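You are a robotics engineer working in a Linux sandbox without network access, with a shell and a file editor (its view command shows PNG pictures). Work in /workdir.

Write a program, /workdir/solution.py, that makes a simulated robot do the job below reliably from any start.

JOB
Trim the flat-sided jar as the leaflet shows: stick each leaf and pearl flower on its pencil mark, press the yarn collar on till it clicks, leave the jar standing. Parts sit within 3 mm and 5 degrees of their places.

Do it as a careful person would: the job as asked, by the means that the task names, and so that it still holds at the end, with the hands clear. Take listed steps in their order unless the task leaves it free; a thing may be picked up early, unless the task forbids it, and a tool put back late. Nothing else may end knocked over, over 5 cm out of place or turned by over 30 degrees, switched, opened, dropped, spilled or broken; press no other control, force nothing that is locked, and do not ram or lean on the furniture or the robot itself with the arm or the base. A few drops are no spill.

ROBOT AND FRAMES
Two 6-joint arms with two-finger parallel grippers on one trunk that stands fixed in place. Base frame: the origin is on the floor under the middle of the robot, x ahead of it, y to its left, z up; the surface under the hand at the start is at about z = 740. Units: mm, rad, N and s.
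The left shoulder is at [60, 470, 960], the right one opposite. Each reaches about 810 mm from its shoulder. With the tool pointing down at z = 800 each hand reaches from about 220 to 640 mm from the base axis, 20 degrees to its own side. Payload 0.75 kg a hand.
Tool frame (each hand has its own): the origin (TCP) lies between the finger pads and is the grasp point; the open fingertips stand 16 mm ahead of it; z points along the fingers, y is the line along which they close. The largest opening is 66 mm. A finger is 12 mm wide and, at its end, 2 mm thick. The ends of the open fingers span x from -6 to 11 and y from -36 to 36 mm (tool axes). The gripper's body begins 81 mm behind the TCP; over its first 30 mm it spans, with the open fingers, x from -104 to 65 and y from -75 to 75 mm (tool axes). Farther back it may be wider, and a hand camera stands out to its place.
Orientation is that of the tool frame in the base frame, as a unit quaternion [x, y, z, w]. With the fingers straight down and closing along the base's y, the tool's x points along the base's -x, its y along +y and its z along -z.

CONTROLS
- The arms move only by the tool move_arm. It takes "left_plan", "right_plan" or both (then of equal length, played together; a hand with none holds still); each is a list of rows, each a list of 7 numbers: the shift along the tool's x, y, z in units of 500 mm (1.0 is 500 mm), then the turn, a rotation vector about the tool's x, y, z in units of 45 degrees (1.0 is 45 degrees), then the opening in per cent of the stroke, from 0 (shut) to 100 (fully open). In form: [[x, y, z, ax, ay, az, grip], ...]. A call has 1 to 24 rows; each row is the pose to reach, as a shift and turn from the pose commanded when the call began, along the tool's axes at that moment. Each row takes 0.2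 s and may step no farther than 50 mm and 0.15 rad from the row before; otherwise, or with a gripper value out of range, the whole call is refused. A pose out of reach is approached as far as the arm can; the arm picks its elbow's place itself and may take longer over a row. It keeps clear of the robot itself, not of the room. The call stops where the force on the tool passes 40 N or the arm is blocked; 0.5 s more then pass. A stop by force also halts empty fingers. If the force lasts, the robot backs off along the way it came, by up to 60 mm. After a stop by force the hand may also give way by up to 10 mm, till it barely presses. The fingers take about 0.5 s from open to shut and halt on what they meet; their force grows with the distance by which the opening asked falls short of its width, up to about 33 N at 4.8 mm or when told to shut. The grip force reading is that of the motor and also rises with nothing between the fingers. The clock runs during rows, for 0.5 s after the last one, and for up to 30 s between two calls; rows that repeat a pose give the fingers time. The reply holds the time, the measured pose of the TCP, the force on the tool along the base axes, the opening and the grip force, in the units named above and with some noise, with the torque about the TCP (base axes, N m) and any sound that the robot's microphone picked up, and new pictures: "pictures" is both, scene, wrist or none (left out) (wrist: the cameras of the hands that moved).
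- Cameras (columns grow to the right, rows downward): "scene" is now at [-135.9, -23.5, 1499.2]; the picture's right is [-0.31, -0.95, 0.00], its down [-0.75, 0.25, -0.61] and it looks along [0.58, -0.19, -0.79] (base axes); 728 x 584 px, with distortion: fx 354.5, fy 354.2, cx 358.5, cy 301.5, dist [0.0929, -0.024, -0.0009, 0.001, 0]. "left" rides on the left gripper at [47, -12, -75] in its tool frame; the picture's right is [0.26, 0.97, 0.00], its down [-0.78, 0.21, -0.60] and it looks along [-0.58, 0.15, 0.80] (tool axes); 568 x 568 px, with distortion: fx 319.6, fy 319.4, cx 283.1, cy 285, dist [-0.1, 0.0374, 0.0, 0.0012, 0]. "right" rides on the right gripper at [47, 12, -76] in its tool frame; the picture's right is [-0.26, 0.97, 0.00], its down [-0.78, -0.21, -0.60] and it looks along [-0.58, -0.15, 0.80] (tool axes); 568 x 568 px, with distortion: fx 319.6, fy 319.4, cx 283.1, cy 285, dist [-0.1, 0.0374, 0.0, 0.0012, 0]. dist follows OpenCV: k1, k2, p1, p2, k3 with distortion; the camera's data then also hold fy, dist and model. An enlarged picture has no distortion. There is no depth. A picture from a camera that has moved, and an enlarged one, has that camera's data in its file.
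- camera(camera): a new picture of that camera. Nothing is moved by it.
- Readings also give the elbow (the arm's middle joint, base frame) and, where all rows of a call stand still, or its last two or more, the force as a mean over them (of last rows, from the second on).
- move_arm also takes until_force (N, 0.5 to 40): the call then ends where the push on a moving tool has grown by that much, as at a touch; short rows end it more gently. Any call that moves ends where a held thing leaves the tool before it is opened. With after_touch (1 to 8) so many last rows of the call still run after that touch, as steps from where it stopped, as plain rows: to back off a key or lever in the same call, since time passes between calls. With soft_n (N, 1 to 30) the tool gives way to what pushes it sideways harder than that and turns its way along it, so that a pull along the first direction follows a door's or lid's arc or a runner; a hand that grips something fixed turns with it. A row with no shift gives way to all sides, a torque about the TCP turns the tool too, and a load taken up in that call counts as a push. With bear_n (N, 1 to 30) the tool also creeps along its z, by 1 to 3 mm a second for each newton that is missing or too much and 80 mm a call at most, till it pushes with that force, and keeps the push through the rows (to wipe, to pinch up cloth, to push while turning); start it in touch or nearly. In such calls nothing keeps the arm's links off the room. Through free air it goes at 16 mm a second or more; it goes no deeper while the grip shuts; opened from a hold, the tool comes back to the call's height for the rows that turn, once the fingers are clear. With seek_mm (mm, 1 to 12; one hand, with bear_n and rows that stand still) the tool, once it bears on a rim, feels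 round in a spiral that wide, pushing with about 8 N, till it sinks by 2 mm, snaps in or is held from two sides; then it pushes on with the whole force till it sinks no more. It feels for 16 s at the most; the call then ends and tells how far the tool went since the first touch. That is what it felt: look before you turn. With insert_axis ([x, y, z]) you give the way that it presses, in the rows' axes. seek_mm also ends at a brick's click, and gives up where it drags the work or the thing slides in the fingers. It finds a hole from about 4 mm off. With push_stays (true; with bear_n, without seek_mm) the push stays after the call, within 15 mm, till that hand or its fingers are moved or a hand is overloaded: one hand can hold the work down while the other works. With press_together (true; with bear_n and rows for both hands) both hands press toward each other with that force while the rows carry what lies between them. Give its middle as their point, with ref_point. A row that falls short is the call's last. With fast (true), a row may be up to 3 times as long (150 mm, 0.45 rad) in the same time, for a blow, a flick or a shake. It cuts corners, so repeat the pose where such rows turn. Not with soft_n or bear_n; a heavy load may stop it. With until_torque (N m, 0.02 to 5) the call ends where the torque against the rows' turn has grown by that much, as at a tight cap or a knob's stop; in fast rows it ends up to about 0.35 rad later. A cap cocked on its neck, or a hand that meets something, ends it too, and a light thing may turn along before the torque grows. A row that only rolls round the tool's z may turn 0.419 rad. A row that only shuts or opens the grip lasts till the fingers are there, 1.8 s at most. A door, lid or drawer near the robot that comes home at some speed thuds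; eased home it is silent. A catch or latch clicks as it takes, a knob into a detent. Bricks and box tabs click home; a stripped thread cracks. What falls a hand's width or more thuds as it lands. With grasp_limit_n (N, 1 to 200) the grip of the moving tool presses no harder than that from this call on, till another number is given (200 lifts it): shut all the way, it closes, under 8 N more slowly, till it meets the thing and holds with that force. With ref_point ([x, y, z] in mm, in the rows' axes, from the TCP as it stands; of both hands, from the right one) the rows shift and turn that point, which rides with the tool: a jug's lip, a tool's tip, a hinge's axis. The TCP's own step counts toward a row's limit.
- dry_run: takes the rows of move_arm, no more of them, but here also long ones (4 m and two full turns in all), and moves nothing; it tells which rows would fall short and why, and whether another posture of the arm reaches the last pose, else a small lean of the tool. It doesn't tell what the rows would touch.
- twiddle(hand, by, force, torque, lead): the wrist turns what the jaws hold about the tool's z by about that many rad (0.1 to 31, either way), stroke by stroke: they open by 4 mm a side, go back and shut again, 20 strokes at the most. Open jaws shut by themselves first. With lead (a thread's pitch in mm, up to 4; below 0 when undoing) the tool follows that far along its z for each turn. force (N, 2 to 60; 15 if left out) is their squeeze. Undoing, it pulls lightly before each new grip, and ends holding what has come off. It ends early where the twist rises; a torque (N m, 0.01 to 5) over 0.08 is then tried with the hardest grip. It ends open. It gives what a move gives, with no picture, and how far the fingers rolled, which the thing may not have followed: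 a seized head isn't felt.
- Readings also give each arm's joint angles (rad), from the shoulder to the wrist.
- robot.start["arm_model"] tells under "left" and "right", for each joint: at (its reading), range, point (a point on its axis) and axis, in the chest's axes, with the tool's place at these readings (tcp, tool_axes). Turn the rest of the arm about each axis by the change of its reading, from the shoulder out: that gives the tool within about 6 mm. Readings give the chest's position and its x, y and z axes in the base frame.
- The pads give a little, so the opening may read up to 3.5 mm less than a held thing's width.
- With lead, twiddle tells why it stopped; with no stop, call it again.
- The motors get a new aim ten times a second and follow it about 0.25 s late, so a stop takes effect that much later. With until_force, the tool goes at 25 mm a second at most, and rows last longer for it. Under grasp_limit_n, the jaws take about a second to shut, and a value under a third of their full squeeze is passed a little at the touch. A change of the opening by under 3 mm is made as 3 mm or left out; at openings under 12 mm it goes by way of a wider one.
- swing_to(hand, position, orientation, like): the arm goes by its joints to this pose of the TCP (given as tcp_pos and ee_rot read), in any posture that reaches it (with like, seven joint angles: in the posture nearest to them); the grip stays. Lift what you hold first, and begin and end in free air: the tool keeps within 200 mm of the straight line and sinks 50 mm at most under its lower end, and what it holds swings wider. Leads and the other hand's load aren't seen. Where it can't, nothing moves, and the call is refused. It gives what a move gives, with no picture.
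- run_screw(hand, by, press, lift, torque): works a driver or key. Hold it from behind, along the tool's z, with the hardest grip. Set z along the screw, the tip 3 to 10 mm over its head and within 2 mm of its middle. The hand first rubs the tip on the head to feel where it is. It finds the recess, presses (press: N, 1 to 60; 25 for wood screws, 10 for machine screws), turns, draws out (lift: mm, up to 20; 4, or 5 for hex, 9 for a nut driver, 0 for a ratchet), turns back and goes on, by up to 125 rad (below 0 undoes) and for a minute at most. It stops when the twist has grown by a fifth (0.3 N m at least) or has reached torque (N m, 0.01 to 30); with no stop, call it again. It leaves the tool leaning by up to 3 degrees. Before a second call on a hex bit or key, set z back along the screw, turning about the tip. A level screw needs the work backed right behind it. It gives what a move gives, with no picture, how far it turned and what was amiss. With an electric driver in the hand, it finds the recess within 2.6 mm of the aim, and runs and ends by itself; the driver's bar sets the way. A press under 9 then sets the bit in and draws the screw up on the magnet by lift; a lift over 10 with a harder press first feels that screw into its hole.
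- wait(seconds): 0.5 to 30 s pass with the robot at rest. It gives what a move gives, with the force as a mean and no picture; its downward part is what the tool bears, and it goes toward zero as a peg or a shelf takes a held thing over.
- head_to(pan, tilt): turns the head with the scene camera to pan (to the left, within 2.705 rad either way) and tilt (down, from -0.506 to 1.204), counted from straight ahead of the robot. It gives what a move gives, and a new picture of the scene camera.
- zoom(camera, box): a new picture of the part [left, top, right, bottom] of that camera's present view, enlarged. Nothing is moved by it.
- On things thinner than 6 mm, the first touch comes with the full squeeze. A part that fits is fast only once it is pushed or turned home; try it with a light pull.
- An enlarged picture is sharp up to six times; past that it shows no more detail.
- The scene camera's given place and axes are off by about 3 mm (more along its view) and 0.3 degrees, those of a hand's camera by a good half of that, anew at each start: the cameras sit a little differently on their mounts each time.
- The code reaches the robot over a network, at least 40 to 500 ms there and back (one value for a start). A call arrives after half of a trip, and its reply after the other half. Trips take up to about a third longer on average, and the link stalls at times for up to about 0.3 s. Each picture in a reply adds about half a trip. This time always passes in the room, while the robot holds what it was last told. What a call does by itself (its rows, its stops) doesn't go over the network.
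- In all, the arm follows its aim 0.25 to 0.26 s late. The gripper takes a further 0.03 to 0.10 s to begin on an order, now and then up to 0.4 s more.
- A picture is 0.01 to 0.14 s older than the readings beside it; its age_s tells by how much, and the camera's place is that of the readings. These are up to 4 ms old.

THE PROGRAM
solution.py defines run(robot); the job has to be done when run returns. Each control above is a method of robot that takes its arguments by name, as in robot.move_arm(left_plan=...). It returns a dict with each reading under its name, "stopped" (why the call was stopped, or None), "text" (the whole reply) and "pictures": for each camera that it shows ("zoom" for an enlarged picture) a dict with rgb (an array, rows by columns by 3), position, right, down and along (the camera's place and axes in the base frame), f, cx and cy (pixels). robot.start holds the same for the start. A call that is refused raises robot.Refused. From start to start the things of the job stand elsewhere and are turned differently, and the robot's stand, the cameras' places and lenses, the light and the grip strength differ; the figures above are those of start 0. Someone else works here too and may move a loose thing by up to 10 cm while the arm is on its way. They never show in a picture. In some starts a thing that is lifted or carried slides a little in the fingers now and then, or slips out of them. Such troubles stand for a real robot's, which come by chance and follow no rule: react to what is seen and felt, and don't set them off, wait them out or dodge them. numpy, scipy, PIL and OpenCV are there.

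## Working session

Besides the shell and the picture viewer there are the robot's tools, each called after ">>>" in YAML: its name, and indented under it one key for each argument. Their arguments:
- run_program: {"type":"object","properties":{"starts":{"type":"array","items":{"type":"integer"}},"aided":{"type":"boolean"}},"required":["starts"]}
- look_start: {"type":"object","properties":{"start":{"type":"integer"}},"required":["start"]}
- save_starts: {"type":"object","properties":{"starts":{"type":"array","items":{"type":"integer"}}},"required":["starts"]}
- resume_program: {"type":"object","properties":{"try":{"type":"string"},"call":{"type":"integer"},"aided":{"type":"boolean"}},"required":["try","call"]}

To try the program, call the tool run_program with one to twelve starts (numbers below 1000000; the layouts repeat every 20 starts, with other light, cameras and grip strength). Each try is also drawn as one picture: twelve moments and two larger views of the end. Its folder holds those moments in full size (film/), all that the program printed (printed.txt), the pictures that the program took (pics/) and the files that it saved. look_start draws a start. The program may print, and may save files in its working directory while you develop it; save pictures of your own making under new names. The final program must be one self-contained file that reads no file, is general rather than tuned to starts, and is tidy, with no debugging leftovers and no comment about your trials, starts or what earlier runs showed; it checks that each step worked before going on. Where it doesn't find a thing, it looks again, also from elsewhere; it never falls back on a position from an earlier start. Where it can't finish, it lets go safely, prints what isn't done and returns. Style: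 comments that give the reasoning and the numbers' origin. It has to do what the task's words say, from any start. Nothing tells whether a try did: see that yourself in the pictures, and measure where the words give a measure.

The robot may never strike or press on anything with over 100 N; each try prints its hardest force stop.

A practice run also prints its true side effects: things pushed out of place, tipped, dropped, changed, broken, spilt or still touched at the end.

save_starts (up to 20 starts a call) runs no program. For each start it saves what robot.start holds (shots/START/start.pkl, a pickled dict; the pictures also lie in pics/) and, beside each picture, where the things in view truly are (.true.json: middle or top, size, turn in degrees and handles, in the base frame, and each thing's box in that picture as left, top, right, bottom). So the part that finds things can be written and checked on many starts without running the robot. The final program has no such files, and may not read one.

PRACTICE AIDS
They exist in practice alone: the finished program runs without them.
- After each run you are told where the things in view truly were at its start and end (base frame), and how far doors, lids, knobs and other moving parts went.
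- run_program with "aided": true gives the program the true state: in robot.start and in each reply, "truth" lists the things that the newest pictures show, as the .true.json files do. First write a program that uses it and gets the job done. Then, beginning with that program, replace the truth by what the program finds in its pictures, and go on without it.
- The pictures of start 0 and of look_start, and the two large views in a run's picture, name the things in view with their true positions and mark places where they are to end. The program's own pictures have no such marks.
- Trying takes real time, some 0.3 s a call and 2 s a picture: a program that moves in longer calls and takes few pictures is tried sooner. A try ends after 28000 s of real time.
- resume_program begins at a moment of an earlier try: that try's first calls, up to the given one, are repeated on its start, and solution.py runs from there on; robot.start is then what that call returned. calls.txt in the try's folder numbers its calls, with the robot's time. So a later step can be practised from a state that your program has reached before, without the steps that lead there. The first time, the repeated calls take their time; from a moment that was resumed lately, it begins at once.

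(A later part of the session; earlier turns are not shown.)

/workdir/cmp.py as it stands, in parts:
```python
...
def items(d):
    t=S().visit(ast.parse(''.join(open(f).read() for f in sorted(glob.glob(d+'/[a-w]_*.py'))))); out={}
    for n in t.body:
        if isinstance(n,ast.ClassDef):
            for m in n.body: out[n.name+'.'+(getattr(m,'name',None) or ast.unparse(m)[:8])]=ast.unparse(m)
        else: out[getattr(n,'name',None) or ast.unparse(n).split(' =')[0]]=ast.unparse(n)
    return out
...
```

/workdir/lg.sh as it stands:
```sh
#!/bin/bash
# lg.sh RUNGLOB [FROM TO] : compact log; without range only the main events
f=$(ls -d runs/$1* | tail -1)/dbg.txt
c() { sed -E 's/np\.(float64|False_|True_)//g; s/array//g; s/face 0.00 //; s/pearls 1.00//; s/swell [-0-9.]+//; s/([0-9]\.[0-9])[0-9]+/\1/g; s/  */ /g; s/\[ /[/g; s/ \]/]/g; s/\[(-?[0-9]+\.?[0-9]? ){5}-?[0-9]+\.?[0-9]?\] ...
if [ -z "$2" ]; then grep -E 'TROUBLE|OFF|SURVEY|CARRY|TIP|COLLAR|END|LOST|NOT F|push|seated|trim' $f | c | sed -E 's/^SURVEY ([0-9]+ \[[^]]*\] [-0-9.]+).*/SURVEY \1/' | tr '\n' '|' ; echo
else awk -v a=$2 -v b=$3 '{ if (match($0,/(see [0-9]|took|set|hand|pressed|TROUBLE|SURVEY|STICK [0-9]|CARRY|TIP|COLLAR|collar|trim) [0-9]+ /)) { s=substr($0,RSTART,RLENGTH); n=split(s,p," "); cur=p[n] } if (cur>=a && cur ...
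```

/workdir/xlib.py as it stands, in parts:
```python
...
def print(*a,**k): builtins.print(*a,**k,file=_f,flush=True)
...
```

```bash
cd /workdir; for s in 160 161 162 163 164 165 166 167 168 169 170 171; do echo "== $s"; W=70 ./lg.sh 070_start$s | tr '|' '\n' | grep -E "TROUBLE|OFF" | tr '\n' '|'; echo; done
```

```text
== 160
 OFF 0 [0.8 0.3 -0.0] 0.0| OFF 0 [0.8 0.4 -0.3] 0.2| OFF 1 [-0.0 0.3 -0.2] 0.4| OFF 1 [-0.2 0.3 -0.8] 0.4| OFF 0 [0.7 0.5 -0.0] 0.0| OFF 0 [0.6 0.5 -0.2] 0.2| OFF 2 [0.0 -0.0 0.0] 0.1| OFF 2 [0. -0.1 -0.2] 0.1| OFF 1 [-0.0 0.4 -0.0] 0.5| OFF 1 [-0.1 0.5 -0.3] 0.5| OFF 3 [0.0 -0.2 0.0] -0.2| OFF 3 [0.0 -0.2 -0.3] -0.2| OFF 4 [0.2 0.0 0.0] -0.7| OFF 4 [0.2 0. -0.0] -0.7| OFF 5 [-1.5 0.5 -0.2] -0.3| OFF 5 [-1.6 0.5 -0.3] -0.0| OFF 6 [0.2 0.3 0.1] -0.4| OFF 6 [0.3 0.2 0.0] -0.2|
== 161
 OFF 0 [0.1 0.4 0.0] -0.3| OFF 0 [0.0 0.8 -0.6] -0.1| OFF 1 [0.2 -1.0 0.2] -0.2| OFF 1 [0.1 -1.0 -0.3] -0.2| OFF 0 [0.1 0.8 0.0] -0.3| OFF 0 [0.1 0.7 -0.1] -0.3| OFF 2 [-0.1 -0.6 0.0] 0.1| OFF 2 [0.0 -0.5 -0.0] 0.0| OFF 1 [0.2 -1.0 -0.0] -0.0| OFF 1 [0.0 -1.1 -0.7] -0.2| OFF 3 [-2.1 1.0 -0.2] -1.0| OFF 3 [-1.4 -0.4 0.1] -1.0| OFF 3 [-1.3 -0.4 -0.4] -0.6| OFF 4 [1.6 -0.5 -0.1] -0.4| OFF 4 [1.6 -0.5 -0.3] -0.2| OFF 5 [-0.6 0.6 -0.1] -0.2| OFF 5 [-0.5 0.6 -0.4] 0.2| OFF 6 [0.2 -1.1 0.0] -0.6| OFF 6 [0.3 -1.1 -0.2] -0.5|
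== 162
 OFF 0 [0.8 0.0 0.1] 0.3| OFF 0 [0.8 0.2 -0.3] 0.5| OFF 1 [0.2 -0.8 0.1] 0.0| OFF 1 [0.1 -0.8 -0.5] 0.0| OFF 0 [0.8 0.4 -0.2] 0.0| OFF 0 [0.6 0.2 -0.4] 0.2| OFF 2 [-0.7 -0.7 0.0] 1.4| OFF 2 [-0.9 -0.9 -0.5] 1.2| OFF 1 [0.2 -0.7 -0.4] 0.1| OFF 1 [0.1 -0.8 -0.6] 0.1| OFF 3 [-2.2 0.0 -0.0] -0.1| OFF 3 [-0.2 -0.1 0.1] 0.6| OFF 3 [0.1 -0.2 -0.8] 0.5| OFF 4 [1.4 -0.0 -0.2] 0.3| OFF 4 [1.4 -0.1 -0.6] 0.4| OFF 5 [0.0 -0.4 0.3] -0.1| OFF 5 [0.1 -0.4 0.1] -0.2| OFF 6 [-0.7 -0.5 0.0] 0.0| OFF 6 [-0.7 -0.6 -0.5] 0.2|
== 163
 OFF 0 [0.5 -0.6 0.2] -0.2| OFF 0 [0.4 -0.8 0.2] -0.2| OFF 1 [-0.8 -0.6 0.1] 0.9| OFF 1 [-0.9 -0.7 -0.3] 0.8| OFF 0 [0.1 -0.8 -0.4] -0.3| OFF 0 [0.1 -0.9 -0.7] -0.2| OFF 2 [0.9 -0.1 0.0] 0.6| OFF 2 [1.0 -0.1 0.0] 0.6| OFF 1 [-0.7 -0.8 -0.1] 1.0| OFF 1 [-0.9 -0.8 -0.6] 0.8| OFF 3 [-2.0 0.4 0.2] -0.1| OFF 3 [-0.1 0.6 0.1] -0.3| OFF 3 [-0.2 0.6 0.3] -0.3| OFF 4 [-0.8 0.4 0.2] -0.4| OFF 4 [-0.7 0.4 0.1] -0.3| OFF 5 [-0.7 0.2 0.1] 0.0| OFF 5 [-0.7 0.2 -0.0] 0.0| OFF 6 [2.1 -0.8 0.0] 0.7| OFF 6 [0.5 0.5 0.] 0.6| OFF 6 [0.6 0.7 -0.1] 0.8|
== 164
 OFF 0 [0.6 0.0 -0.0] -0.2| OFF 0 [0.6 0.0 0.1] -0.2| OFF 1 [-0.7 -0.1 -0.1] 0.2| OFF 1 [-0.7 -0.1 -0.1] 0.1| OFF 0 [0.5 -0.0 -0.3] -0.3| OFF 0 [0.5 -0.0 -0.3] -0.2| OFF 2 [0.2 -0.5 0.0] 0.6| OFF 2 [0.1 -0.6 -0.2] 0.4| OFF 1 [-0.7 -0.2 -0.2] 0.3| OFF 1 [-0.9 -0.2 -0.8] 0.2| OFF 3 [0.2 0.2 -0.0] 0.0| OFF 3 [0.2 0.2 0.0] -0.0| OFF 4 [-0.4 1.9 0.1] -0.3| OFF 4 [-0.3 1.8 -0.5] 0.0| OFF 5 [2.4 0.7 -0.0] -0.5| OFF 5 [0.1 0.6 -0.2] -0.2| OFF 5 [0.1 0.5 -0.4] -0.0| OFF 6 [0.0 1.3 0.0] -0.2| OFF 6 [0.2 1.2 -0.4] 0.1|
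== 165
 OFF 0 [-1.5 -0.2 0.1] 0.0| OFF 0 [-1.8 -0.4 -0.1] 0.0| OFF 1 [-0.0 -0.7 -0.0] -0.1| OFF 1 [-0.1 -0.7 -0.4] -0.1| OFF 0 [-1.9 -0.4 -0.3] -0.3| OFF 0 [-2.0 -0.5 -0.6] -0.0| OFF 2 [1.9 -0.5 0.0] -3.7| OFF 2 [-0.8 -0.9 -0.1] 1.4| OFF 2 [-0.8 -1.0 -0.0] 1.3| OFF 1 [0.0 -0.8 -0.1] -0.2| OFF 1 [-0.1 -0.8 -0.8] -0.1| OFF 3 [0.2 -0.6 0.1] 0.5| OFF 3 [0.3 -0.6 0.2] 0.4| OFF 4 [-1.8 0.4 -0.1] 0.0| OFF 4 [-1.8 0.4 -0.5] 0.3| OFF 5 [-1.4 -0.2 -0.5] 0.3| OFF 5 [-1.5 -0.2 -0.3] 0.7| OFF 6 [-1.3 -0.0 0.2] 0.0| OFF 6 [-1.2 -0.0 -0.3] 0.4|
== 166
 OFF 0 [-1.1 0.1 0.2] -0.5| OFF 0 [-1.3 -0.0 -0.5] -0.4| OFF 1 [2.7 -1.1 0.0] 0.2| OFF 1 [-1.3 -0.1 0.5] -0.0| OFF 1 [-1.4 -0.2 0.2] -0.0| OFF 0 [-1.3 -0.0 -0.0] -0.4| OFF 0 [-1.3 -0.0 -0.0] -0.4| OFF 2 [-1.0 0.0 -0.1] -0.2| OFF 2 [-1.0 0.0 -0.2] -0.4| OFF 1 [-1.5 -0.2 0.0] -0.0| OFF 1 [-1.6 -0.2 -0.5] -0.0| OFF 3 [-0.9 2.4 0.1] 0.0| OFF 3 [0.0 1.3 0.2] 0.6| OFF 3 [0.0 1.3 0.2] 0.5| OFF 4 [0.3 -1.2 -0.3] 0.2| OFF 4 [0.3 -1.2 -0.4] 0.3| OFF 5 [-0.0 0.8 -0.3] -0.0| OFF 5 [-0.1 0.8 -0.3] 0.1| OFF 6 [0.7 0.4 -0.1] -0.1| OFF 6 [0.7 0.2 -0.2] 0.0|TROUBLE 405 the fingers did not get the part alone|
== 167
 OFF 0 [0.2 -0.8 -0.0] -0.0| OFF 0 [0.1 -0.8 -0.4] 0.0| OFF 1 [0.8 -0.7 -0.1] -1.7| OFF 1 [0.7 -0.7 -0.4] -1.7| OFF 0 [0.1 -0.8 -0.1] -0.1| OFF 0 [0.0 -0.9 -0.4] -0.0| OFF 2 [-1.6 -0.6 0.1] 0.5| OFF 2 [-1.7 -0.7 -0.1] 0.3| OFF 1 [0.9 -0.7 -0.2] -1.6| OFF 1 [0.8 -0.7 -0.5] -1.7| OFF 3 [-1.0 -0.4 0.0] 0.2| OFF 3 [-1.0 -0.4 -0.2] 0.4| OFF 4 [-0.0 0.9 0.2] -0.1| OFF 4 [-0.0 0.9 0.0] -0.3| OFF 5 [-0.6 -1.7 -0.0] -0.8| OFF 5 [-0.6 -1.8 -0.1] -0.5| OFF 6 [-0.9 -1.2 0.2] -0.5| OFF 6 [-0.7 -1.3 -0.3] -0.3|TROUBLE 343 the hand does not get to the jar's neck|
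== 168
 OFF 0 [0.3 -1.1 -0.3] 0.1| OFF 0 [0.1 -1.3 -1.0] 0.3| OFF 1 [0.4 -0.3 0.1] 0.3| OFF 1 [0.4 -0.3 -0.0] 0.3| OFF 0 [0.3 -1.3 0.0] 0.0| OFF 0 [0.2 -1.3 -0.2] 0.2| OFF 2 [0.9 0.5 -0.2] 0.3| OFF 2 [0.9 0.5 -0.3] 0.3| OFF 1 [0.4 -0.2 -0.1] 0.2| OFF 1 [0.2 -0.3 -0.7] 0.2| OFF 3 [-1.7 0.6 0.2] -0.3| OFF 3 [-1.8 0.4 0.4] -0.4|TROUBLE 233 the right arm fell short: stopped in row 6 (right hand): t| OFF 4 [0.6 -2.1 0.3] 0.7| OFF 4 [0.5 0.4 -0.1] 0.0| OFF 4 [0.5 0.3 -0.6] 0.2| OFF 5 [0.6 -0.4 -0.1] -0.3| OFF 5 [0.5 -0.4 -0.2] -0.1| OFF 6 [1.2 2.2 0.3] -0.9| OFF 6 [0.7 0.2 0.0] -1.0| OFF 6 [0.8 0.2 -0.2] -0.7|
== 169
 OFF 0 [-0.6 -0.6 -0.2] 0.1| OFF 0 [-0.9 -0.8 -0.9] 0.3| OFF 1 [-1.2 -0.4 -0.0] 0.7| OFF 1 [-1.3 -0.5 -0.7] 0.6| OFF 0 [-0.8 -0.8 -0.1] -0.0| OFF 0 [-0.8 -0.8 -0.4] 0.1| OFF 2 [0.2 -0.0 -0.1] 0.5| OFF 2 [0.0 -0.2 -0.5] 0.4| OFF 1 [-1.2 -0.4 -0.3] 0.9| OFF 1 [-1.3 -0.4 -0.4] 0.7| OFF 3 [-0.2 -0.8 0.3] 0.5| OFF 3 [-0.1 -0.9 0.3] 0.6| OFF 4 [0.3 1.4 0.0] -1.0| OFF 4 [0.4 1.5 -0.2] -0.4| OFF 5 [-0.6 0.1 0.1] 0.2| OFF 5 [-0.5 0.0 -0.1] 0.3| OFF 6 [-0.9 -1.5 0.3] -0.0| OFF 6 [-0.8 -1.6 0.0] 0.2|
== 170
 OFF 0 [0.3 0.2 0.1] 0.1| OFF 0 [0.2 0.3 -0.3] 0.3| OFF 1 [1.0 -0.3 -0.0] 0.9| OFF 1 [1.0 -0.4 -0.4] 0.8| OFF 0 [0.1 0.4 -0.1] 0.0| OFF 0 [0.0 0.3 -0.6] 0.1| OFF 2 [-0.4 -0.5 0.4] 1.0| OFF 2 [-0.6 -0.6 -0.0] 0.9| OFF 1 [1.0 -0.3 -0.3] 0.8| OFF 1 [0.8 -0.4 -1.1] 0.7| OFF 3 [-1.9 0.5 0.0] 0.0| OFF 3 [-0.3 0.3 0.1] -0.4| OFF 3 [-0.4 0.3 0.1] -0.3| OFF 4 [-0.7 -0.4 -0.0] -0.2| OFF 4 [-0.8 -0.5 -0.3] -0.0| OFF 5 [-0.9 -0.4 0.0] -0.1| OFF 5 [-0.9 -0.3 -0.1] 0.2| OFF 6 [0.0 0.0 0.1] 0.0| OFF 6 [0.0 -0.1 -0.2] 0.4|
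== 171
 OFF 0 [0.9 -0.3 0.1] -0.2| OFF 0 [0.7 -0.3 -0.3] -0.0| OFF 1 [0.5 -0.8 0.0] 0.1| OFF 1 [0.5 -0.9 -0.2] 0.2| OFF 0 [0.7 -0.3 -0.1] -0.3| OFF 0 [0.6 -0.4 -0.7] -0.2| OFF 2 [0.1 0.1 0.1] 0.4| OFF 2 [0.0 0.1 0.0] 0.3| OFF 1 [0.6 -0.8 -0.1] 0.2| OFF 1 [0.3 -0.9 -1.1] 0.3| OFF 3 [-1.0 -0.1 0.] 0.7| OFF 3 [-1.0 -0.1 -0.1] 0.6| OFF 4 [-1.2 -0.3 0.] -0.2| OFF 4 [-1.1 -0.3 -0.4] -0.0| OFF 5 [-0.2 -0.5 0.1] -0.1| OFF 5 [-0.1 -0.5 -0.3] 0.1| OFF 6 [-0.5 0.2 0.2] -0.6| OFF 6 [-0.4 0.2 -0.0] -0.4|
```

```bash
cd /workdir && python3 final.py && wc solution.py && sed -n 1,120p solution.py
```

```text
unused globals ['run']
unused methods []
unused attrs set()
2393 lines
  2392  17461 127075 solution.py
"""Trims the flat-sided jar in the leaflet's order: three leaves, two upper flowers, two lower flowers, the collar.

A part sticks only once it is pressed, and a standing jar would give way to that press. So the jar is laid on its
back, the parts are put on their marks from above and pressed against the table, and the jar is stood up again for
the collar. The left arm does the leaves and the collar, the right one the flowers: each has its board on its side.

The arms' readings can be 20 mm off, where 3 mm are allowed. Each arm therefore learns the offsets of its joints from
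what its own camera sees, and each part is compared with the pencil marks, in one picture, before it is pressed.

Lengths are in mm and forces in N. Poses are 4 x 4 matrices, in the base frame unless another is named. Headings,
leans and tilts are in degrees; joint angles, rotation vectors and their spreads are in radians.
"""
from itertools import combinations, product

import cv2
import numpy as np
from scipy.ndimage import gaussian_filter1d
from scipy.optimize import least_squares
from scipy.spatial import ConvexHull
from scipy.spatial.transform import Rotation

# ---------------------------------------------------------------------------------------------------------- geometry

TABLE = 740.0  # the work surface, as the task gives it
LEVELS = TABLE + np.array([0, 18, 30, 50])  # what a part can lie on: the table, a board, a post, the lying jar
DOWN = np.diag([-1.0, 1.0, -1.0])  # the tool with its fingers straight down, closing along y


def skew(v):
    """The matrix of the cross product with v."""
    return np.array([[0, -v[2], v[1]], [v[2], 0, -v[0]], [-v[1], v[0], 0]])


def turn(w):
    """The matrix of a rotation vector."""
    return cv2.Rodrigues(np.asarray(w, float))[0]


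def rotvec(R):
    return Rotation.from_matrix(R).as_rotvec()


def rot_x(deg):
    return turn([np.radians(deg), 0, 0])


def rot_y(deg):
    return turn([0, np.radians(deg), 0])


def rot_z(deg):
    return turn([0, 0, np.radians(deg)])


def pose(R=np.eye(3), p=(0, 0, 0)):
    T = np.eye(4)
    T[:3, :3], T[:3, 3] = R, p
    return T


def shift(x, y, z):
    return pose(p=(x, y, z))


def raised(T, height):
    return shift(0, 0, height) @ T


def about(T, point, R):
    """The pose T turned by R about a point."""
    return shift(*point) @ pose(R) @ shift(*-point) @ T


def inv(T):
    return pose(T[:3, :3].T, -T[:3, :3].T @ T[:3, 3])


def apply(T, points):
    return np.asarray(points, float) @ T[:3, :3].T + T[:3, 3]


def gap(A, B):
    """Shift and rotation vector that lead from pose A to pose B, in base axes."""
    return np.r_[B[:3, 3] - A[:3, 3], rotvec(B[:3, :3] @ A[:3, :3].T)]


def between(A, B, f):
    """The pose that is the share f of the way from A to B."""
    d = gap(A, B) * f
    return pose(turn(d[3:]) @ A[:3, :3], A[:3, 3] + d[:3])


def heading(T):
    """The direction of a frame's x axis seen from above."""
    return np.degrees(np.arctan2(T[1, 0], T[0, 0]))


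def wrap(deg, period=360):
    return (deg + period / 2) % period - period / 2


def norm(v):
    return float(np.linalg.norm(v))


# ---------------------------------------------------------------------------------------------------------- pictures

class Picture:
    """A picture with its lens, the camera's pose T, and a mask `clear` of where nothing is known to hide the view."""

    def __init__(self, data, cast=0.0):
        self.rgb = np.asarray(data['rgb'])
        self.f = np.array([data['f'], data.get('fy', data['f'])])
        self.c = np.array([data['cx'], data['cy']])
        self.dist = np.array(data.get('dist', np.zeros(5)), float)
        axes = np.array([data['right'], data['down'], data['along']]).T
        self.T = pose(Rotation.from_matrix(axes).as_matrix(), data['position'])
        self.size = np.array(self.rgb.shape[1::-1])
        self.clear = np.ones(self.rgb.shape[:2], np.float32)
        self.cast, self.blurred = cast, {}
```

>>> run_program:
  starts: [172,173,174,175,176,177,178,179,180,181,182,183]

```text
start 172: the program ran to its end; ended at 803 s after 449 calls; force stops 0; side effects: none; picture: runs/071_start172/film.png
truly, at the start (base frame, mm): flat-sided jar middle [448.0, -44.0, 804.0], turned 5.0 degrees; glitter leaf middle [359.0, 343.0, 772.0], turned -100.0 degrees; glitter leaf middle [423.0, 331.0, 772.0], turned -100.0 degrees; glitter leaf middle [487.0, 320.0, 772.0], turned -100.0 degrees; large pearl flower middle [423.0, -184.0, 773.0], turned -114.0 degrees; large pearl flower middle [392.0, -252.0, 773.0], turned -97.0 degrees; large pearl flower middle [492.0, -215.0, 773.0], turned -80.0 degrees; large pearl flower middle [461.0, -283.0, 773.0], turned -63.0 degrees; yarn collar middle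 [564.0, 392.0, 762.0], turned 78.0 degrees; flower board middle [446.0, -243.0, 755.0], turned -114.0 degrees; leaf board middle [430.0, 366.0, 755.0], turned -100.0 degrees
truly, at the end (base frame, mm): flat-sided jar middle [338.0, -5.0, 804.0], turned 38.0 degrees; glitter leaf middle [339.0, -39.0, 821.0], turned 38.0 degrees; glitter leaf middle [355.0, -26.0, 824.0], turned -131.0 degrees; glitter leaf middle [370.0, -15.0, 820.0], turned -142.0 degrees; large pearl flower middle [343.0, -38.0, 783.0], turned 38.0 degrees; large pearl flower middle [342.0, -38.0, 758.0], turned 38.0 degrees; large pearl flower middle [368.0, -18.0, 784.0], turned -142.0 degrees; large pearl flower middle [369.0, -17.0, 760.0], turned 38.0 degrees; yarn collar middle [338.0, -5.0, 860.0], turned -100.0 degrees; leaf board middle [428.0, 366.0, 755.0], turned -100.0 degrees; flower board middle [445.0, -244.0, 755.0], turned -114.0 degrees
The jar is trimmed.

start 173: the program ran to its end; ended at 821 s after 383 calls; force stops 0; side effects: none; picture: runs/071_start173/film.png
truly, at the start (base frame, mm): flat-sided jar middle [455.0, -100.0, 804.0], turned -90.0 degrees; glitter leaf middle [347.0, 169.0, 772.0], turned -100.0 degrees; glitter leaf middle [411.0, 157.0, 772.0], turned -100.0 degrees; glitter leaf middle [475.0, 146.0, 772.0], turned -100.0 degrees; large pearl flower middle [425.0, -277.0, 773.0], turned -87.0 degrees; large pearl flower middle [429.0, -352.0, 773.0], turned -70.0 degrees; large pearl flower middle [500.0, -273.0, 773.0], turned -53.0 degrees; large pearl flower middle [504.0, -348.0, 773.0], turned -36.0 degrees; yarn collar middle [498.0, 273.0, 766.0], turned -56.0 degrees; leaf board middle [418.0, 192.0, 755.0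], turned -100.0 degrees; flower board middle [472.0, -319.0, 755.0], turned -87.0 degrees; jar leaflet middle [721.0, -98.0, 873.0], turned -87.0 degrees
truly, at the end (base frame, mm): flat-sided jar middle [337.0, -5.0, 804.0], turned 29.0 degrees; glitter leaf middle [335.0, -37.0, 820.0], turned 29.0 degrees; glitter leaf middle [352.0, -28.0, 822.0], turned 27.0 degrees; glitter leaf middle [368.0, -19.0, 820.0], turned -151.0 degrees; large pearl flower middle [337.0, -37.0, 783.0], turned 29.0 degrees; large pearl flower middle [336.0, -38.0, 758.0], turned 29.0 degrees; large pearl flower middle [367.0, -21.0, 783.0], turned 29.0 degrees; large pearl flower middle [365.0, -22.0, 758.0], turned 29.0 degrees; yarn collar middle [337.0, -5.0, 860.0], turned -84.0 degrees; flower board middle [470.0, -320.0, 755.0], turned -87.0 degrees; leaf board middle [418.0, 192.0, 755.0], turned -100.0 degrees
The jar is trimmed.

start 174: the program ran to its end; ended at 799 s after 410 calls; force stops 0; side effects: none; picture: runs/071_start174/film.png
truly, at the start (base frame, mm): flat-sided jar middle [455.0, -150.0, 804.0], turned -90.0 degrees; glitter leaf middle [338.0, 121.0, 772.0], turned -101.0 degrees; glitter leaf middle [401.0, 108.0, 772.0], turned -101.0 degrees; glitter leaf middle [465.0, 96.0, 772.0], turned -101.0 degrees; large pearl flower middle [382.0, -359.0, 773.0], turned -89.0 degrees; large pearl flower middle [383.0, -434.0, 773.0], turned -72.0 degrees; large pearl flower middle [457.0, -358.0, 773.0], turned -55.0 degrees; large pearl flower middle [458.0, -433.0, 773.0], turned -38.0 degrees; yarn collar middle [502.0, 232.0, 763.0], turned -117.0 degrees; leaf board middle [408.0, 143.0, 755.0], turned -101.0 degrees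; flower board middle [428.0, -403.0, 755.0], turned -89.0 degrees
truly, at the end (base frame, mm): flat-sided jar middle [335.0, -6.0, 804.0], turned 30.0 degrees; glitter leaf middle [332.0, -39.0, 820.0], turned 30.0 degrees; glitter leaf middle [350.0, -29.0, 822.0], turned 30.0 degrees; glitter leaf middle [366.0, -20.0, 819.0], turned -150.0 degrees; large pearl flower middle [336.0, -39.0, 784.0], turned 30.0 degrees; large pearl flower middle [335.0, -39.0, 758.0], turned 30.0 degrees; large pearl flower middle [364.0, -22.0, 783.0], turned 30.0 degrees; large pearl flower middle [364.0, -23.0, 758.0], turned 30.0 degrees; yarn collar middle [335.0, -6.0, 860.0], turned -87.0 degrees; flower board middle [425.0, -403.0, 755.0], turned -90.0 degrees; leaf board middle [410.0, 142.0, 755.0], turned -101.0 degrees
Looking again: a part is not where it was
The jar is trimmed.

start 175: the program ran to its end; ended at 644 s after 380 calls; force stops 0; side effects: none; picture: runs/071_start175/film.png
truly, at the start (base frame, mm): flat-sided jar middle [505.0, -50.0, 804.0], turned -90.0 degrees; glitter leaf middle [422.0, 197.0, 772.0], turned -76.0 degrees; glitter leaf middle [485.0, 213.0, 772.0], turned -76.0 degrees; glitter leaf middle [548.0, 229.0, 772.0], turned -76.0 degrees; large pearl flower middle [458.0, -312.0, 773.0], turned -100.0 degrees; large pearl flower middle [445.0, -386.0, 773.0], turned -83.0 degrees; large pearl flower middle [532.0, -325.0, 773.0], turned -66.0 degrees; yarn collar middle [543.0, 324.0, 766.0], turned -68.0 degrees; leaf board middle [476.0, 247.0, 755.0], turned -76.0 degrees
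truly, at the end (base frame, mm): flat-sided jar middle [368.0, -5.0, 804.0], turned 32.0 degrees; glitter leaf middle [367.0, -37.0, 818.0], turned 32.0 degrees; glitter leaf middle [382.0, -28.0, 823.0], turned 10.0 degrees; glitter leaf middle [400.0, -17.0, 820.0], turned -148.0 degrees; large pearl flower middle [370.0, -37.0, 784.0], turned 32.0 degrees; large pearl flower middle [370.0, -37.0, 760.0], turned 32.0 degrees; large pearl flower middle [397.0, -20.0, 783.0], turned 32.0 degrees; large pearl flower middle [397.0, -20.0, 757.0], turned 32.0 degrees; yarn collar middle [368.0, -5.0, 860.0], turned -33.0 degrees; flower board middle [494.0, -365.0, 755.0], turned -100.0 degrees; leaf board middle [476.0, 247.0, 755.0], turned -76.0 degrees
The jar is trimmed.

start 176: the program ran to its end; ended at 794 s after 399 calls; force stops 0; side effects: none; picture: runs/071_start176/film.png
truly, at the start (base frame, mm): flat-sided jar middle [427.0, -96.0, 804.0], turned -3.0 degrees; glitter leaf middle [349.0, 271.0, 772.0], turned -105.0 degrees; glitter leaf middle [411.0, 253.0, 772.0], turned -105.0 degrees; glitter leaf middle [474.0, 236.0, 772.0], turned -105.0 degrees; large pearl flower middle [422.0, -244.0, 773.0], turned -101.0 degrees; large pearl flower middle [407.0, -317.0, 773.0], turned -84.0 degrees; large pearl flower middle [495.0, -258.0, 773.0], turned -67.0 degrees; large pearl flower middle [481.0, -332.0, 773.0], turned -50.0 degrees; yarn collar middle [510.0, 353.0, 766.0], turned -63.0 degrees; leaf board middle [421.0, 287.0, 755.0], turned -105.0 degrees; flower board middle [457.0, -297.0, 755.0], turned -101.0 degrees; jar leaflet middle [735.0, 25.0, 873.0], turned -85.0 degrees
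truly, at the end (base frame, mm): flat-sided jar middle [333.0, -7.0, 804.0], turned 25.0 degrees; glitter leaf middle [328.0, -40.0, 819.0], turned 25.0 degrees; glitter leaf middle [345.0, -31.0, 823.0], turned -152.0 degrees; glitter leaf middle [362.0, -23.0, 820.0], turned -155.0 degrees; large pearl flower middle [330.0, -40.0, 784.0], turned 25.0 degrees; large pearl flower middle [329.0, -40.0, 759.0], turned 25.0 degrees; large pearl flower middle [360.0, -26.0, 783.0], turned 25.0 degrees; large pearl flower middle [359.0, -26.0, 759.0], turned 25.0 degrees; yarn collar middle [333.0, -7.0, 860.0], turned -64.0 degrees; leaf board middle [421.0, 287.0, 755.0], turned -105.0 degrees; flower board middle [456.0, -297.0, 755.0], turned -101.0 degrees
The jar is trimmed.

start 177: the program ran to its end; ended at 816 s after 442 calls; force stops 0; side effects: none; picture: runs/071_start177/film.png
truly, at the start (base frame, mm): flat-sided jar middle [505.0, -50.0, 804.0], turned -90.0 degrees; glitter leaf middle [397.0, 230.0, 772.0], turned -104.0 degrees; glitter leaf middle [460.0, 214.0, 772.0], turned -104.0 degrees; glitter leaf middle [523.0, 199.0, 772.0], turned -104.0 degrees; large pearl flower middle [469.0, -224.0, 773.0], turned -102.0 degrees; large pearl flower middle [453.0, -297.0, 773.0], turned -85.0 degrees; large pearl flower middle [543.0, -240.0, 773.0], turned -68.0 degrees; large pearl flower middle [526.0, -313.0, 773.0], turned -51.0 degrees; yarn collar middle [587.0, 329.0, 762.0], turned 20.0 degrees; leaf board middle [468.0, 248.0, 755.0], turned -104.0 degrees; flower board middle [504.0, -278.0, 755.0], turned -102.0 degrees
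truly, at the end (base frame, mm): flat-sided jar middle [361.0, -5.0, 804.0], turned 37.0 degrees; glitter leaf middle [362.0, -38.0, 821.0], turned 37.0 degrees; glitter leaf middle [377.0, -27.0, 824.0], turned -157.0 degrees; glitter leaf middle [393.0, -15.0, 819.0], turned -143.0 degrees; large pearl flower middle [365.0, -38.0, 784.0], turned 37.0 degrees; large pearl flower middle [366.0, -37.0, 759.0], turned 37.0 degrees; large pearl flower middle [390.0, -18.0, 783.0], turned 37.0 degrees; large pearl flower middle [391.0, -18.0, 758.0], turned 37.0 degrees; yarn collar middle [361.0, -5.0, 860.0], turned -116.0 degrees; leaf board middle [463.0, 250.0, 755.0], turned -104.0 degrees; flower board middle [500.0, -279.0, 755.0], turned -102.0 degrees
Looking again: the right arm fell short: stopped in row 7 (right hand): the held thing left the tool; the commanded pose is now the measured one
The jar is trimmed.

start 178: the program ran to its end; ended at 720 s after 368 calls; force stops 0; side effects: none; picture: runs/071_start178/film.png
truly, at the start (base frame, mm): flat-sided jar middle [455.0, -50.0, 804.0], turned -90.0 degrees; glitter leaf middle [336.0, 182.0, 772.0], turned -93.0 degrees; glitter leaf middle [401.0, 178.0, 772.0], turned -93.0 degrees; glitter leaf middle [466.0, 174.0, 772.0], turned -93.0 degrees; large pearl flower middle [410.0, -242.0, 773.0], turned -119.0 degrees; large pearl flower middle [373.0, -308.0, 773.0], turned -102.0 degrees; large pearl flower middle [475.0, -279.0, 773.0], turned -85.0 degrees; large pearl flower middle [439.0, -344.0, 773.0], turned -68.0 degrees; yarn collar middle [448.0, 282.0, 766.0], turned 121.0 degrees; leaf board middle [403.0, 213.0, 755.0], turned -93.0 degrees; flower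 board middle [427.0, -303.0, 755.0], turned -119.0 degrees; jar leaflet middle [723.0, 63.0, 873.0], turned -84.0 degrees
truly, at the end (base frame, mm): flat-sided jar middle [327.0, 0.0, 804.0], turned 25.0 degrees; glitter leaf middle [322.0, -33.0, 819.0], turned 25.0 degrees; glitter leaf middle [339.0, -24.0, 824.0], turned 23.0 degrees; glitter leaf middle [356.0, -17.0, 821.0], turned -155.0 degrees; large pearl flower middle [325.0, -33.0, 783.0], turned 25.0 degrees; large pearl flower middle [324.0, -33.0, 760.0], turned 25.0 degrees; large pearl flower middle [353.0, -19.0, 783.0], turned 25.0 degrees; large pearl flower middle [353.0, -19.0, 758.0], turned 25.0 degrees; yarn collar middle [327.0, 0.0, 860.0], turned 108.0 degrees; flower board middle [426.0, -304.0, 755.0], turned -119.0 degrees; leaf board middle [401.0, 214.0, 755.0], turned -94.0 degrees
The jar is trimmed.

start 179: the program ran to its end; ended at 757 s after 397 calls; force stops 0; side effects: none; picture: runs/071_start179/film.png
truly, at the start (base frame, mm): flat-sided jar middle [405.0, -150.0, 804.0], turned -90.0 degrees; glitter leaf middle [310.0, 100.0, 772.0], turned -96.0 degrees; glitter leaf middle [375.0, 93.0, 772.0], turned -96.0 degrees; glitter leaf middle [440.0, 87.0, 772.0], turned -96.0 degrees; large pearl flower middle [377.0, -410.0, 773.0], turned -90.0 degrees; large pearl flower middle [377.0, -485.0, 773.0], turned -73.0 degrees; large pearl flower middle [452.0, -409.0, 773.0], turned -56.0 degrees; large pearl flower middle [452.0, -484.0, 773.0], turned -39.0 degrees; yarn collar middle [446.0, 201.0, 766.0], turned -75.0 degrees; leaf board middle [379.0, 128.0, 755.0], turned -96.0 degrees; flower board middle [422.0, -455.0,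 755.0], turned -90.0 degrees; jar leaflet middle [677.0, -158.0, 873.0], turned -90.0 degrees
truly, at the end (base frame, mm): flat-sided jar middle [302.0, -33.0, 804.0], turned 24.0 degrees; glitter leaf middle [295.0, -66.0, 821.0], turned -156.0 degrees; glitter leaf middle [313.0, -58.0, 822.0], turned -157.0 degrees; glitter leaf middle [330.0, -50.0, 821.0], turned 24.0 degrees; large pearl flower middle [297.0, -66.0, 784.0], turned 24.0 degrees; large pearl flower middle [299.0, -66.0, 758.0], turned 24.0 degrees; large pearl flower middle [328.0, -53.0, 783.0], turned 24.0 degrees; large pearl flower middle [328.0, -53.0, 758.0], turned 24.0 degrees; yarn collar middle [302.0, -33.0, 860.0], turned -17.0 degrees; flower board middle [420.0, -454.0, 755.0], turned -90.0 degrees; leaf board middle [377.0, 129.0, 755.0], turned -96.0 degrees
The jar is trimmed.

start 180: the program ran to its end; ended at 655 s after 380 calls; force stops 0; side effects: none; picture: runs/071_start180/film.png
truly, at the start (base frame, mm): flat-sided jar middle [455.0, -100.0, 804.0], turned -90.0 degrees; glitter leaf middle [326.0, 132.0, 772.0], turned -92.0 degrees; glitter leaf middle [391.0, 130.0, 772.0], turned -92.0 degrees; glitter leaf middle [456.0, 128.0, 772.0], turned -92.0 degrees; large pearl flower middle [409.0, -326.0, 773.0], turned -80.0 degrees; large pearl flower middle [423.0, -399.0, 773.0], turned -63.0 degrees; large pearl flower middle [483.0, -312.0, 773.0], turned -46.0 degrees; large pearl flower middle [496.0, -386.0, 773.0], turned -29.0 degrees; yarn collar middle [468.0, 189.0, 766.0], turned -77.0 degrees; leaf board middle [392.0, 165.0, 755.0], turned -92.0 degrees; flower board middle [461.0, -362.0, 755.0], turned -80.0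 degrees; jar leaflet middle [710.0, 5.0, 873.0], turned -78.0 degrees
truly, at the end (base frame, mm): flat-sided jar middle [329.0, -7.0, 804.0], turned 28.0 degrees; glitter leaf middle [325.0, -40.0, 820.0], turned 28.0 degrees; glitter leaf middle [342.0, -31.0, 822.0], turned 22.0 degrees; glitter leaf middle [359.0, -21.0, 819.0], turned -152.0 degrees; large pearl flower middle [327.0, -40.0, 782.0], turned 28.0 degrees; large pearl flower middle [327.0, -40.0, 757.0], turned 28.0 degrees; large pearl flower middle [356.0, -24.0, 783.0], turned 28.0 degrees; large pearl flower middle [356.0, -24.0, 758.0], turned 28.0 degrees; yarn collar middle [329.0, -7.0, 860.0], turned -46.0 degrees; flower board middle [459.0, -362.0, 755.0], turned -80.0 degrees; leaf board middle [391.0, 166.0, 755.0], turned -92.0 degrees
The jar is trimmed.

start 181: the program ran to its end; ended at 682 s after 387 calls; force stops 0; side effects: none; picture: runs/071_start181/film.png
truly, at the start (base frame, mm): flat-sided jar middle [455.0, -100.0, 804.0], turned -90.0 degrees; glitter leaf middle [331.0, 141.0, 772.0], turned -86.0 degrees; glitter leaf middle [395.0, 145.0, 772.0], turned -86.0 degrees; glitter leaf middle [460.0, 150.0, 772.0], turned -86.0 degrees; large pearl flower middle [344.0, -278.0, 773.0], turned -87.0 degrees; large pearl flower middle [348.0, -353.0, 773.0], turned -70.0 degrees; large pearl flower middle [419.0, -273.0, 773.0], turned -53.0 degrees; large pearl flower middle [423.0, -348.0, 773.0], turned -36.0 degrees; yarn collar middle [271.0, 103.0, 762.0], turned -8.0 degrees; leaf board middle [393.0, 180.0, 755.0], turned -86.0 degrees; flower board middle [391.0, -320.0, 755.0], turned -87.0 degrees
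truly, at the end (base frame, mm): flat-sided jar middle [328.0, -2.0, 804.0], turned 20.0 degrees; glitter leaf middle [319.0, -34.0, 820.0], turned 20.0 degrees; glitter leaf middle [338.0, -27.0, 823.0], turned -159.0 degrees; glitter leaf middle [355.0, -21.0, 820.0], turned -160.0 degrees; large pearl flower middle [322.0, -34.0, 784.0], turned 20.0 degrees; large pearl flower middle [322.0, -34.0, 758.0], turned 20.0 degrees; large pearl flower middle [353.0, -23.0, 783.0], turned 20.0 degrees; large pearl flower middle [353.0, -23.0, 759.0], turned 20.0 degrees; yarn collar middle [328.0, -2.0, 860.0], turned -46.0 degrees; flower board middle [391.0, -321.0, 755.0], turned -87.0 degrees; leaf board middle [391.0, 181.0, 755.0], turned -86.0 degrees
The jar is trimmed.

start 182: the program ran to its end; ended at 678 s after 402 calls; force stops 0; side effects: none; picture: runs/071_start182/film.png
truly, at the start (base frame, mm): flat-sided jar middle [505.0, -50.0, 804.0], turned -90.0 degrees; glitter leaf middle [401.0, 195.0, 772.0], turned -79.0 degrees; glitter leaf middle [465.0, 208.0, 772.0], turned -79.0 degrees; glitter leaf middle [529.0, 220.0, 772.0], turned -79.0 degrees; large pearl flower middle [426.0, -208.0, 773.0], turned -101.0 degrees; large pearl flower middle [413.0, -282.0, 773.0], turned -84.0 degrees; large pearl flower middle [500.0, -222.0, 773.0], turned -67.0 degrees; large pearl flower middle [486.0, -296.0, 773.0], turned -50.0 degrees; yarn collar middle [343.0, 281.0, 766.0], turned -163.0 degrees; flower board middle [462.0, -261.0, 755.0], turned -101.0 degrees; leaf board middle [458.0, 242.0, 755.0], turned -79.0 degrees
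truly, at the end (base frame, mm): flat-sided jar middle [356.0, -4.0, 804.0], turned 37.0 degrees; glitter leaf middle [356.0, -38.0, 820.0], turned 38.0 degrees; glitter leaf middle [372.0, -26.0, 823.0], turned 34.0 degrees; glitter leaf middle [388.0, -13.0, 820.0], turned -142.0 degrees; large pearl flower middle [359.0, -37.0, 783.0], turned 37.0 degrees; large pearl flower middle [359.0, -37.0, 760.0], turned -143.0 degrees; large pearl flower middle [386.0, -17.0, 783.0], turned 38.0 degrees; large pearl flower middle [385.0, -17.0, 757.0], turned 37.0 degrees; yarn collar middle [356.0, -4.0, 860.0], turned -120.0 degrees; flower board middle [461.0, -261.0, 755.0], turned -100.0 degrees; leaf board middle [458.0, 242.0, 755.0], turned -79.0 degrees
The jar is trimmed.

start 183: the program ran to its end; ended at 802 s after 407 calls; force stops 0; side effects: none; picture: runs/071_start183/film.png
truly, at the start (base frame, mm): flat-sided jar middle [505.0, -50.0, 804.0], turned -90.0 degrees; glitter leaf middle [387.0, 212.0, 772.0], turned -89.0 degrees; glitter leaf middle [452.0, 214.0, 772.0], turned -89.0 degrees; glitter leaf middle [517.0, 215.0, 772.0], turned -89.0 degrees; large pearl flower middle [430.0, -302.0, 773.0], turned -74.0 degrees; large pearl flower middle [450.0, -374.0, 773.0], turned -57.0 degrees; large pearl flower middle [502.0, -282.0, 773.0], turned -40.0 degrees; large pearl flower middle [522.0, -354.0, 773.0], turned -23.0 degrees; yarn collar middle [515.0, 284.0, 766.0], turned 114.0 degrees; leaf board middle [451.0, 249.0, 755.0], turned -89.0 degrees; flower board middle [485.0, -333.0, 755.0], turned -74.0 degrees
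truly, at the end (base frame, mm): flat-sided jar middle [355.0, -5.0, 804.0], turned 37.0 degrees; glitter leaf middle [355.0, -38.0, 820.0], turned 37.0 degrees; glitter leaf middle [371.0, -26.0, 822.0], turned 37.0 degrees; glitter leaf middle [385.0, -16.0, 819.0], turned -143.0 degrees; large pearl flower middle [358.0, -37.0, 782.0], turned 37.0 degrees; large pearl flower middle [358.0, -37.0, 757.0], turned 37.0 degrees; large pearl flower middle [384.0, -18.0, 782.0], turned 37.0 degrees; large pearl flower middle [385.0, -18.0, 761.0], turned -143.0 degrees; yarn collar middle [355.0, -5.0, 860.0], turned 153.0 degrees; flower board middle [484.0, -334.0, 755.0], turned -74.0 degrees; leaf board middle [451.0, 248.0, 755.0], turned -89.0 degrees
The jar is trimmed.
```

```bash
cd /workdir && cp solution.py old/solution_071_final.py && ls runs/071_start172 | head -20 && cat > chk.py <<'E'
import numpy as np
D={
172:((338,-5,38),[(339,-39,821),(355,-26,824),(370,-15,820),(343,-38,783),(342,-38,758),(368,-18,784),(369,-17,760)]),
173:((337,-5,29),[(335,-37,820),(352,-28,822),(368,-19,820),(337,-37,783),(336,-38,758),(367,-21,783),(365,-22,758)]),
174:((335,-6,30),[(332,-39,820),(350,-29,822),(366,-20,819),(336,-39,784),(335,-39,758),(364,-22,783),(364,-23,758)]),
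175:((368,-5,32),[(367,-37,818),(382,-28,823),(400,-17,820),(370,-37,784),(370,-37,760),(397,-20,783),(397,-20,757)]),
176:((333,-7,25),[(328,-40,819),(345,-31,823),(362,-23,820),(330,-40,784),(329,-40,759),(360,-26,783),(359,-26,759)]),
177:((361,-5,37),[(362,-38,821),(377,-27,824),(393,-15,819),(365,-38,784),(366,-37,759),(390,-18,783),(391,-18,758)]),
178:((327,0,25),[(322,-33,819),(339,-24,824),(356,-17,821),(325,-33,783),(324,-33,760),(353,-19,783),(353,-19,758)]),
179:((302,-33,24),[(295,-66,821),(313,-58,822),(330,-50,821),(297,-66,784),(299,-66,758),(328,-53,783),(328,-53,758)]),
180:((329,-7,28),[(325,-40,820),(342,-31,822),(359,-21,819),(327,-40,782),(327,-40,757),(356,-24,783),(356,-24,758)]),
181:((328,-2,20),[(319,-34,820),(338,-27,823),(355,-21,820),(322,-34,784),(322,-34,758),(353,-23,783),(353,-23,759)]),
182:((356,-4,37),[(356,-38,820),(372,-26,823),(388,-13,820),(359,-37,783),(359,-37,760),(386,-17,783),(385,-17,757)]),
183:((355,-5,37),[(355,-38,820),(371,-26,822),(385,-16,819),(358,-37,782),(358,-37,757),(384,-18,782),(385,-18,761)]),
}
M=np.array([(-19.5,79),(0,82),(19.5,79),(-16.5,43),(-16.5,18),(16.5,43),(16.5,18)])
E=[]
for s,((x,y,a),P) in D.items():
    P=np.array(P,float); a=np.radians(a)
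    u=(P[:,0]-x)*np.cos(a)+(P[:,1]-y)*np.sin(a); w=-(P[:,0]-x)*np.sin(a)+(P[:,1]-y)*np.cos(a)
    e=np.c_[u,P[:,2]-740]-M; E.append(e)
    print(s,np.round(np.hypot(*e.T),1),'depth',np.round(w,0))
E=np.array(E); print('mean',np.round(E.mean(0),2).tolist()); print('sd',np.round(E.std(0),2).tolist()); print('max',np.hypot(E[...,0],E[...,1]).max())
E
python3 chk.py; grep -n "MARKS\|^LEAF\|^FLOWER" solution.py | head
```

```text
calls.txt
film
film.png
pics
printed.txt
solution.py
172 [2.1 2.1 1.1 0.1 0.7 1.3 2.1] depth [-27. -27. -28. -29. -28. -29. -29.]
173 [2.5 2.  1.3 1.  0.4 2.  0.3] depth [-27. -27. -27. -28. -28. -29. -28.]
174 [1.1 1.5 0.3 1.3 0.  0.6 0.1] depth [-27. -27. -28. -29. -29. -28. -29.]
175 [2.  1.  1.6 1.6 2.4 0.1 1. ] depth [-27. -27. -27. -28. -28. -28. -28.]
176 [1.  1.2 1.  1.  1.5 0.1 1.4] depth [-28. -27. -27. -29. -28. -29. -28.]
177 [2.  2.1 0.  1.  1.6 1.2 0.4] depth [-27. -27. -27. -29. -29. -28. -28.]
178 [1.  2.1 2.  0.7 2.  1.  1. ] depth [-28. -27. -28. -29. -29. -28. -28.]
179 [2.  0.1 2.2 1.8 0.3 0.9 0.9] depth [-27. -27. -27. -28. -29. -29. -29.]
180 [1.1 0.2 0.4 1.3 1.3 0.6 0.6] depth [-27. -27. -26. -28. -28. -28. -28.]
181 [1.  1.3 1.2 1.  0.1 0.2 1. ] depth [-27. -27. -27. -28. -28. -28. -28.]
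182 [1.4 1.1 1.2 1.  2.2 0.4 1.5] depth [-27. -27. -26. -28. -28. -28. -28.]
183 [1.1 0.1 2.2 1.1 1.1 1.5 3. ] depth [-26. -26. -27. -27. -27. -28. -28.]
mean [[0.43, 0.92], [0.44, 0.83], [-0.07, 0.83], [-0.0, 0.33], [-0.14, 0.5], [-0.3, 0.0], [-0.42, 0.42]]
sd [[0.91, 0.86], [0.73, 0.8], [0.87, 0.69], [0.8, 0.75], [0.73, 1.04], [0.87, 0.41], [0.5, 1.11]]
max 3.0220658696622813
267:MARKS = [pose(rot_z(angle), (x, y, 0)) for x, y, angle in [
402:            for k, (mark, part) in enumerate(zip(MARKS, PARTS)):
411:LEAF = Leaf()
412:FLOWER = Shape(np.vstack([ring(7.6, 0), ring(7.6, 1), ring(6.6, 4), ring(4.5, 5.6)]), PALE, 0.6, 0.3, 72)  # 5 pearls
417:LEAFLET = Shape(np.array([(x, y, z) for y in (-210.0, 210) for x, z in ((0, 0), (143, 265), (145, 265))]),
1177:REACH_MARKS, REACH_NECK = 592, 580  # less some mm for a lying jar, and more for the height of a standing one
1362:    marks = apply(J, [mark[:3, 3] for mark in MARKS]) + places[..., None, :]
1364:    return np.linalg.norm((marks - shoulders)[..., :2], axis=-1).max(-1) - REACH_MARKS
2136:            arm.travel(hovering(jar.T @ MARKS[k] @ grip), OVER_PARTS)
2137:            if arm.see(jar, self.look_with(arm, apply(jar.T @ MARKS[k], ring(34, 0)))) is None:
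```

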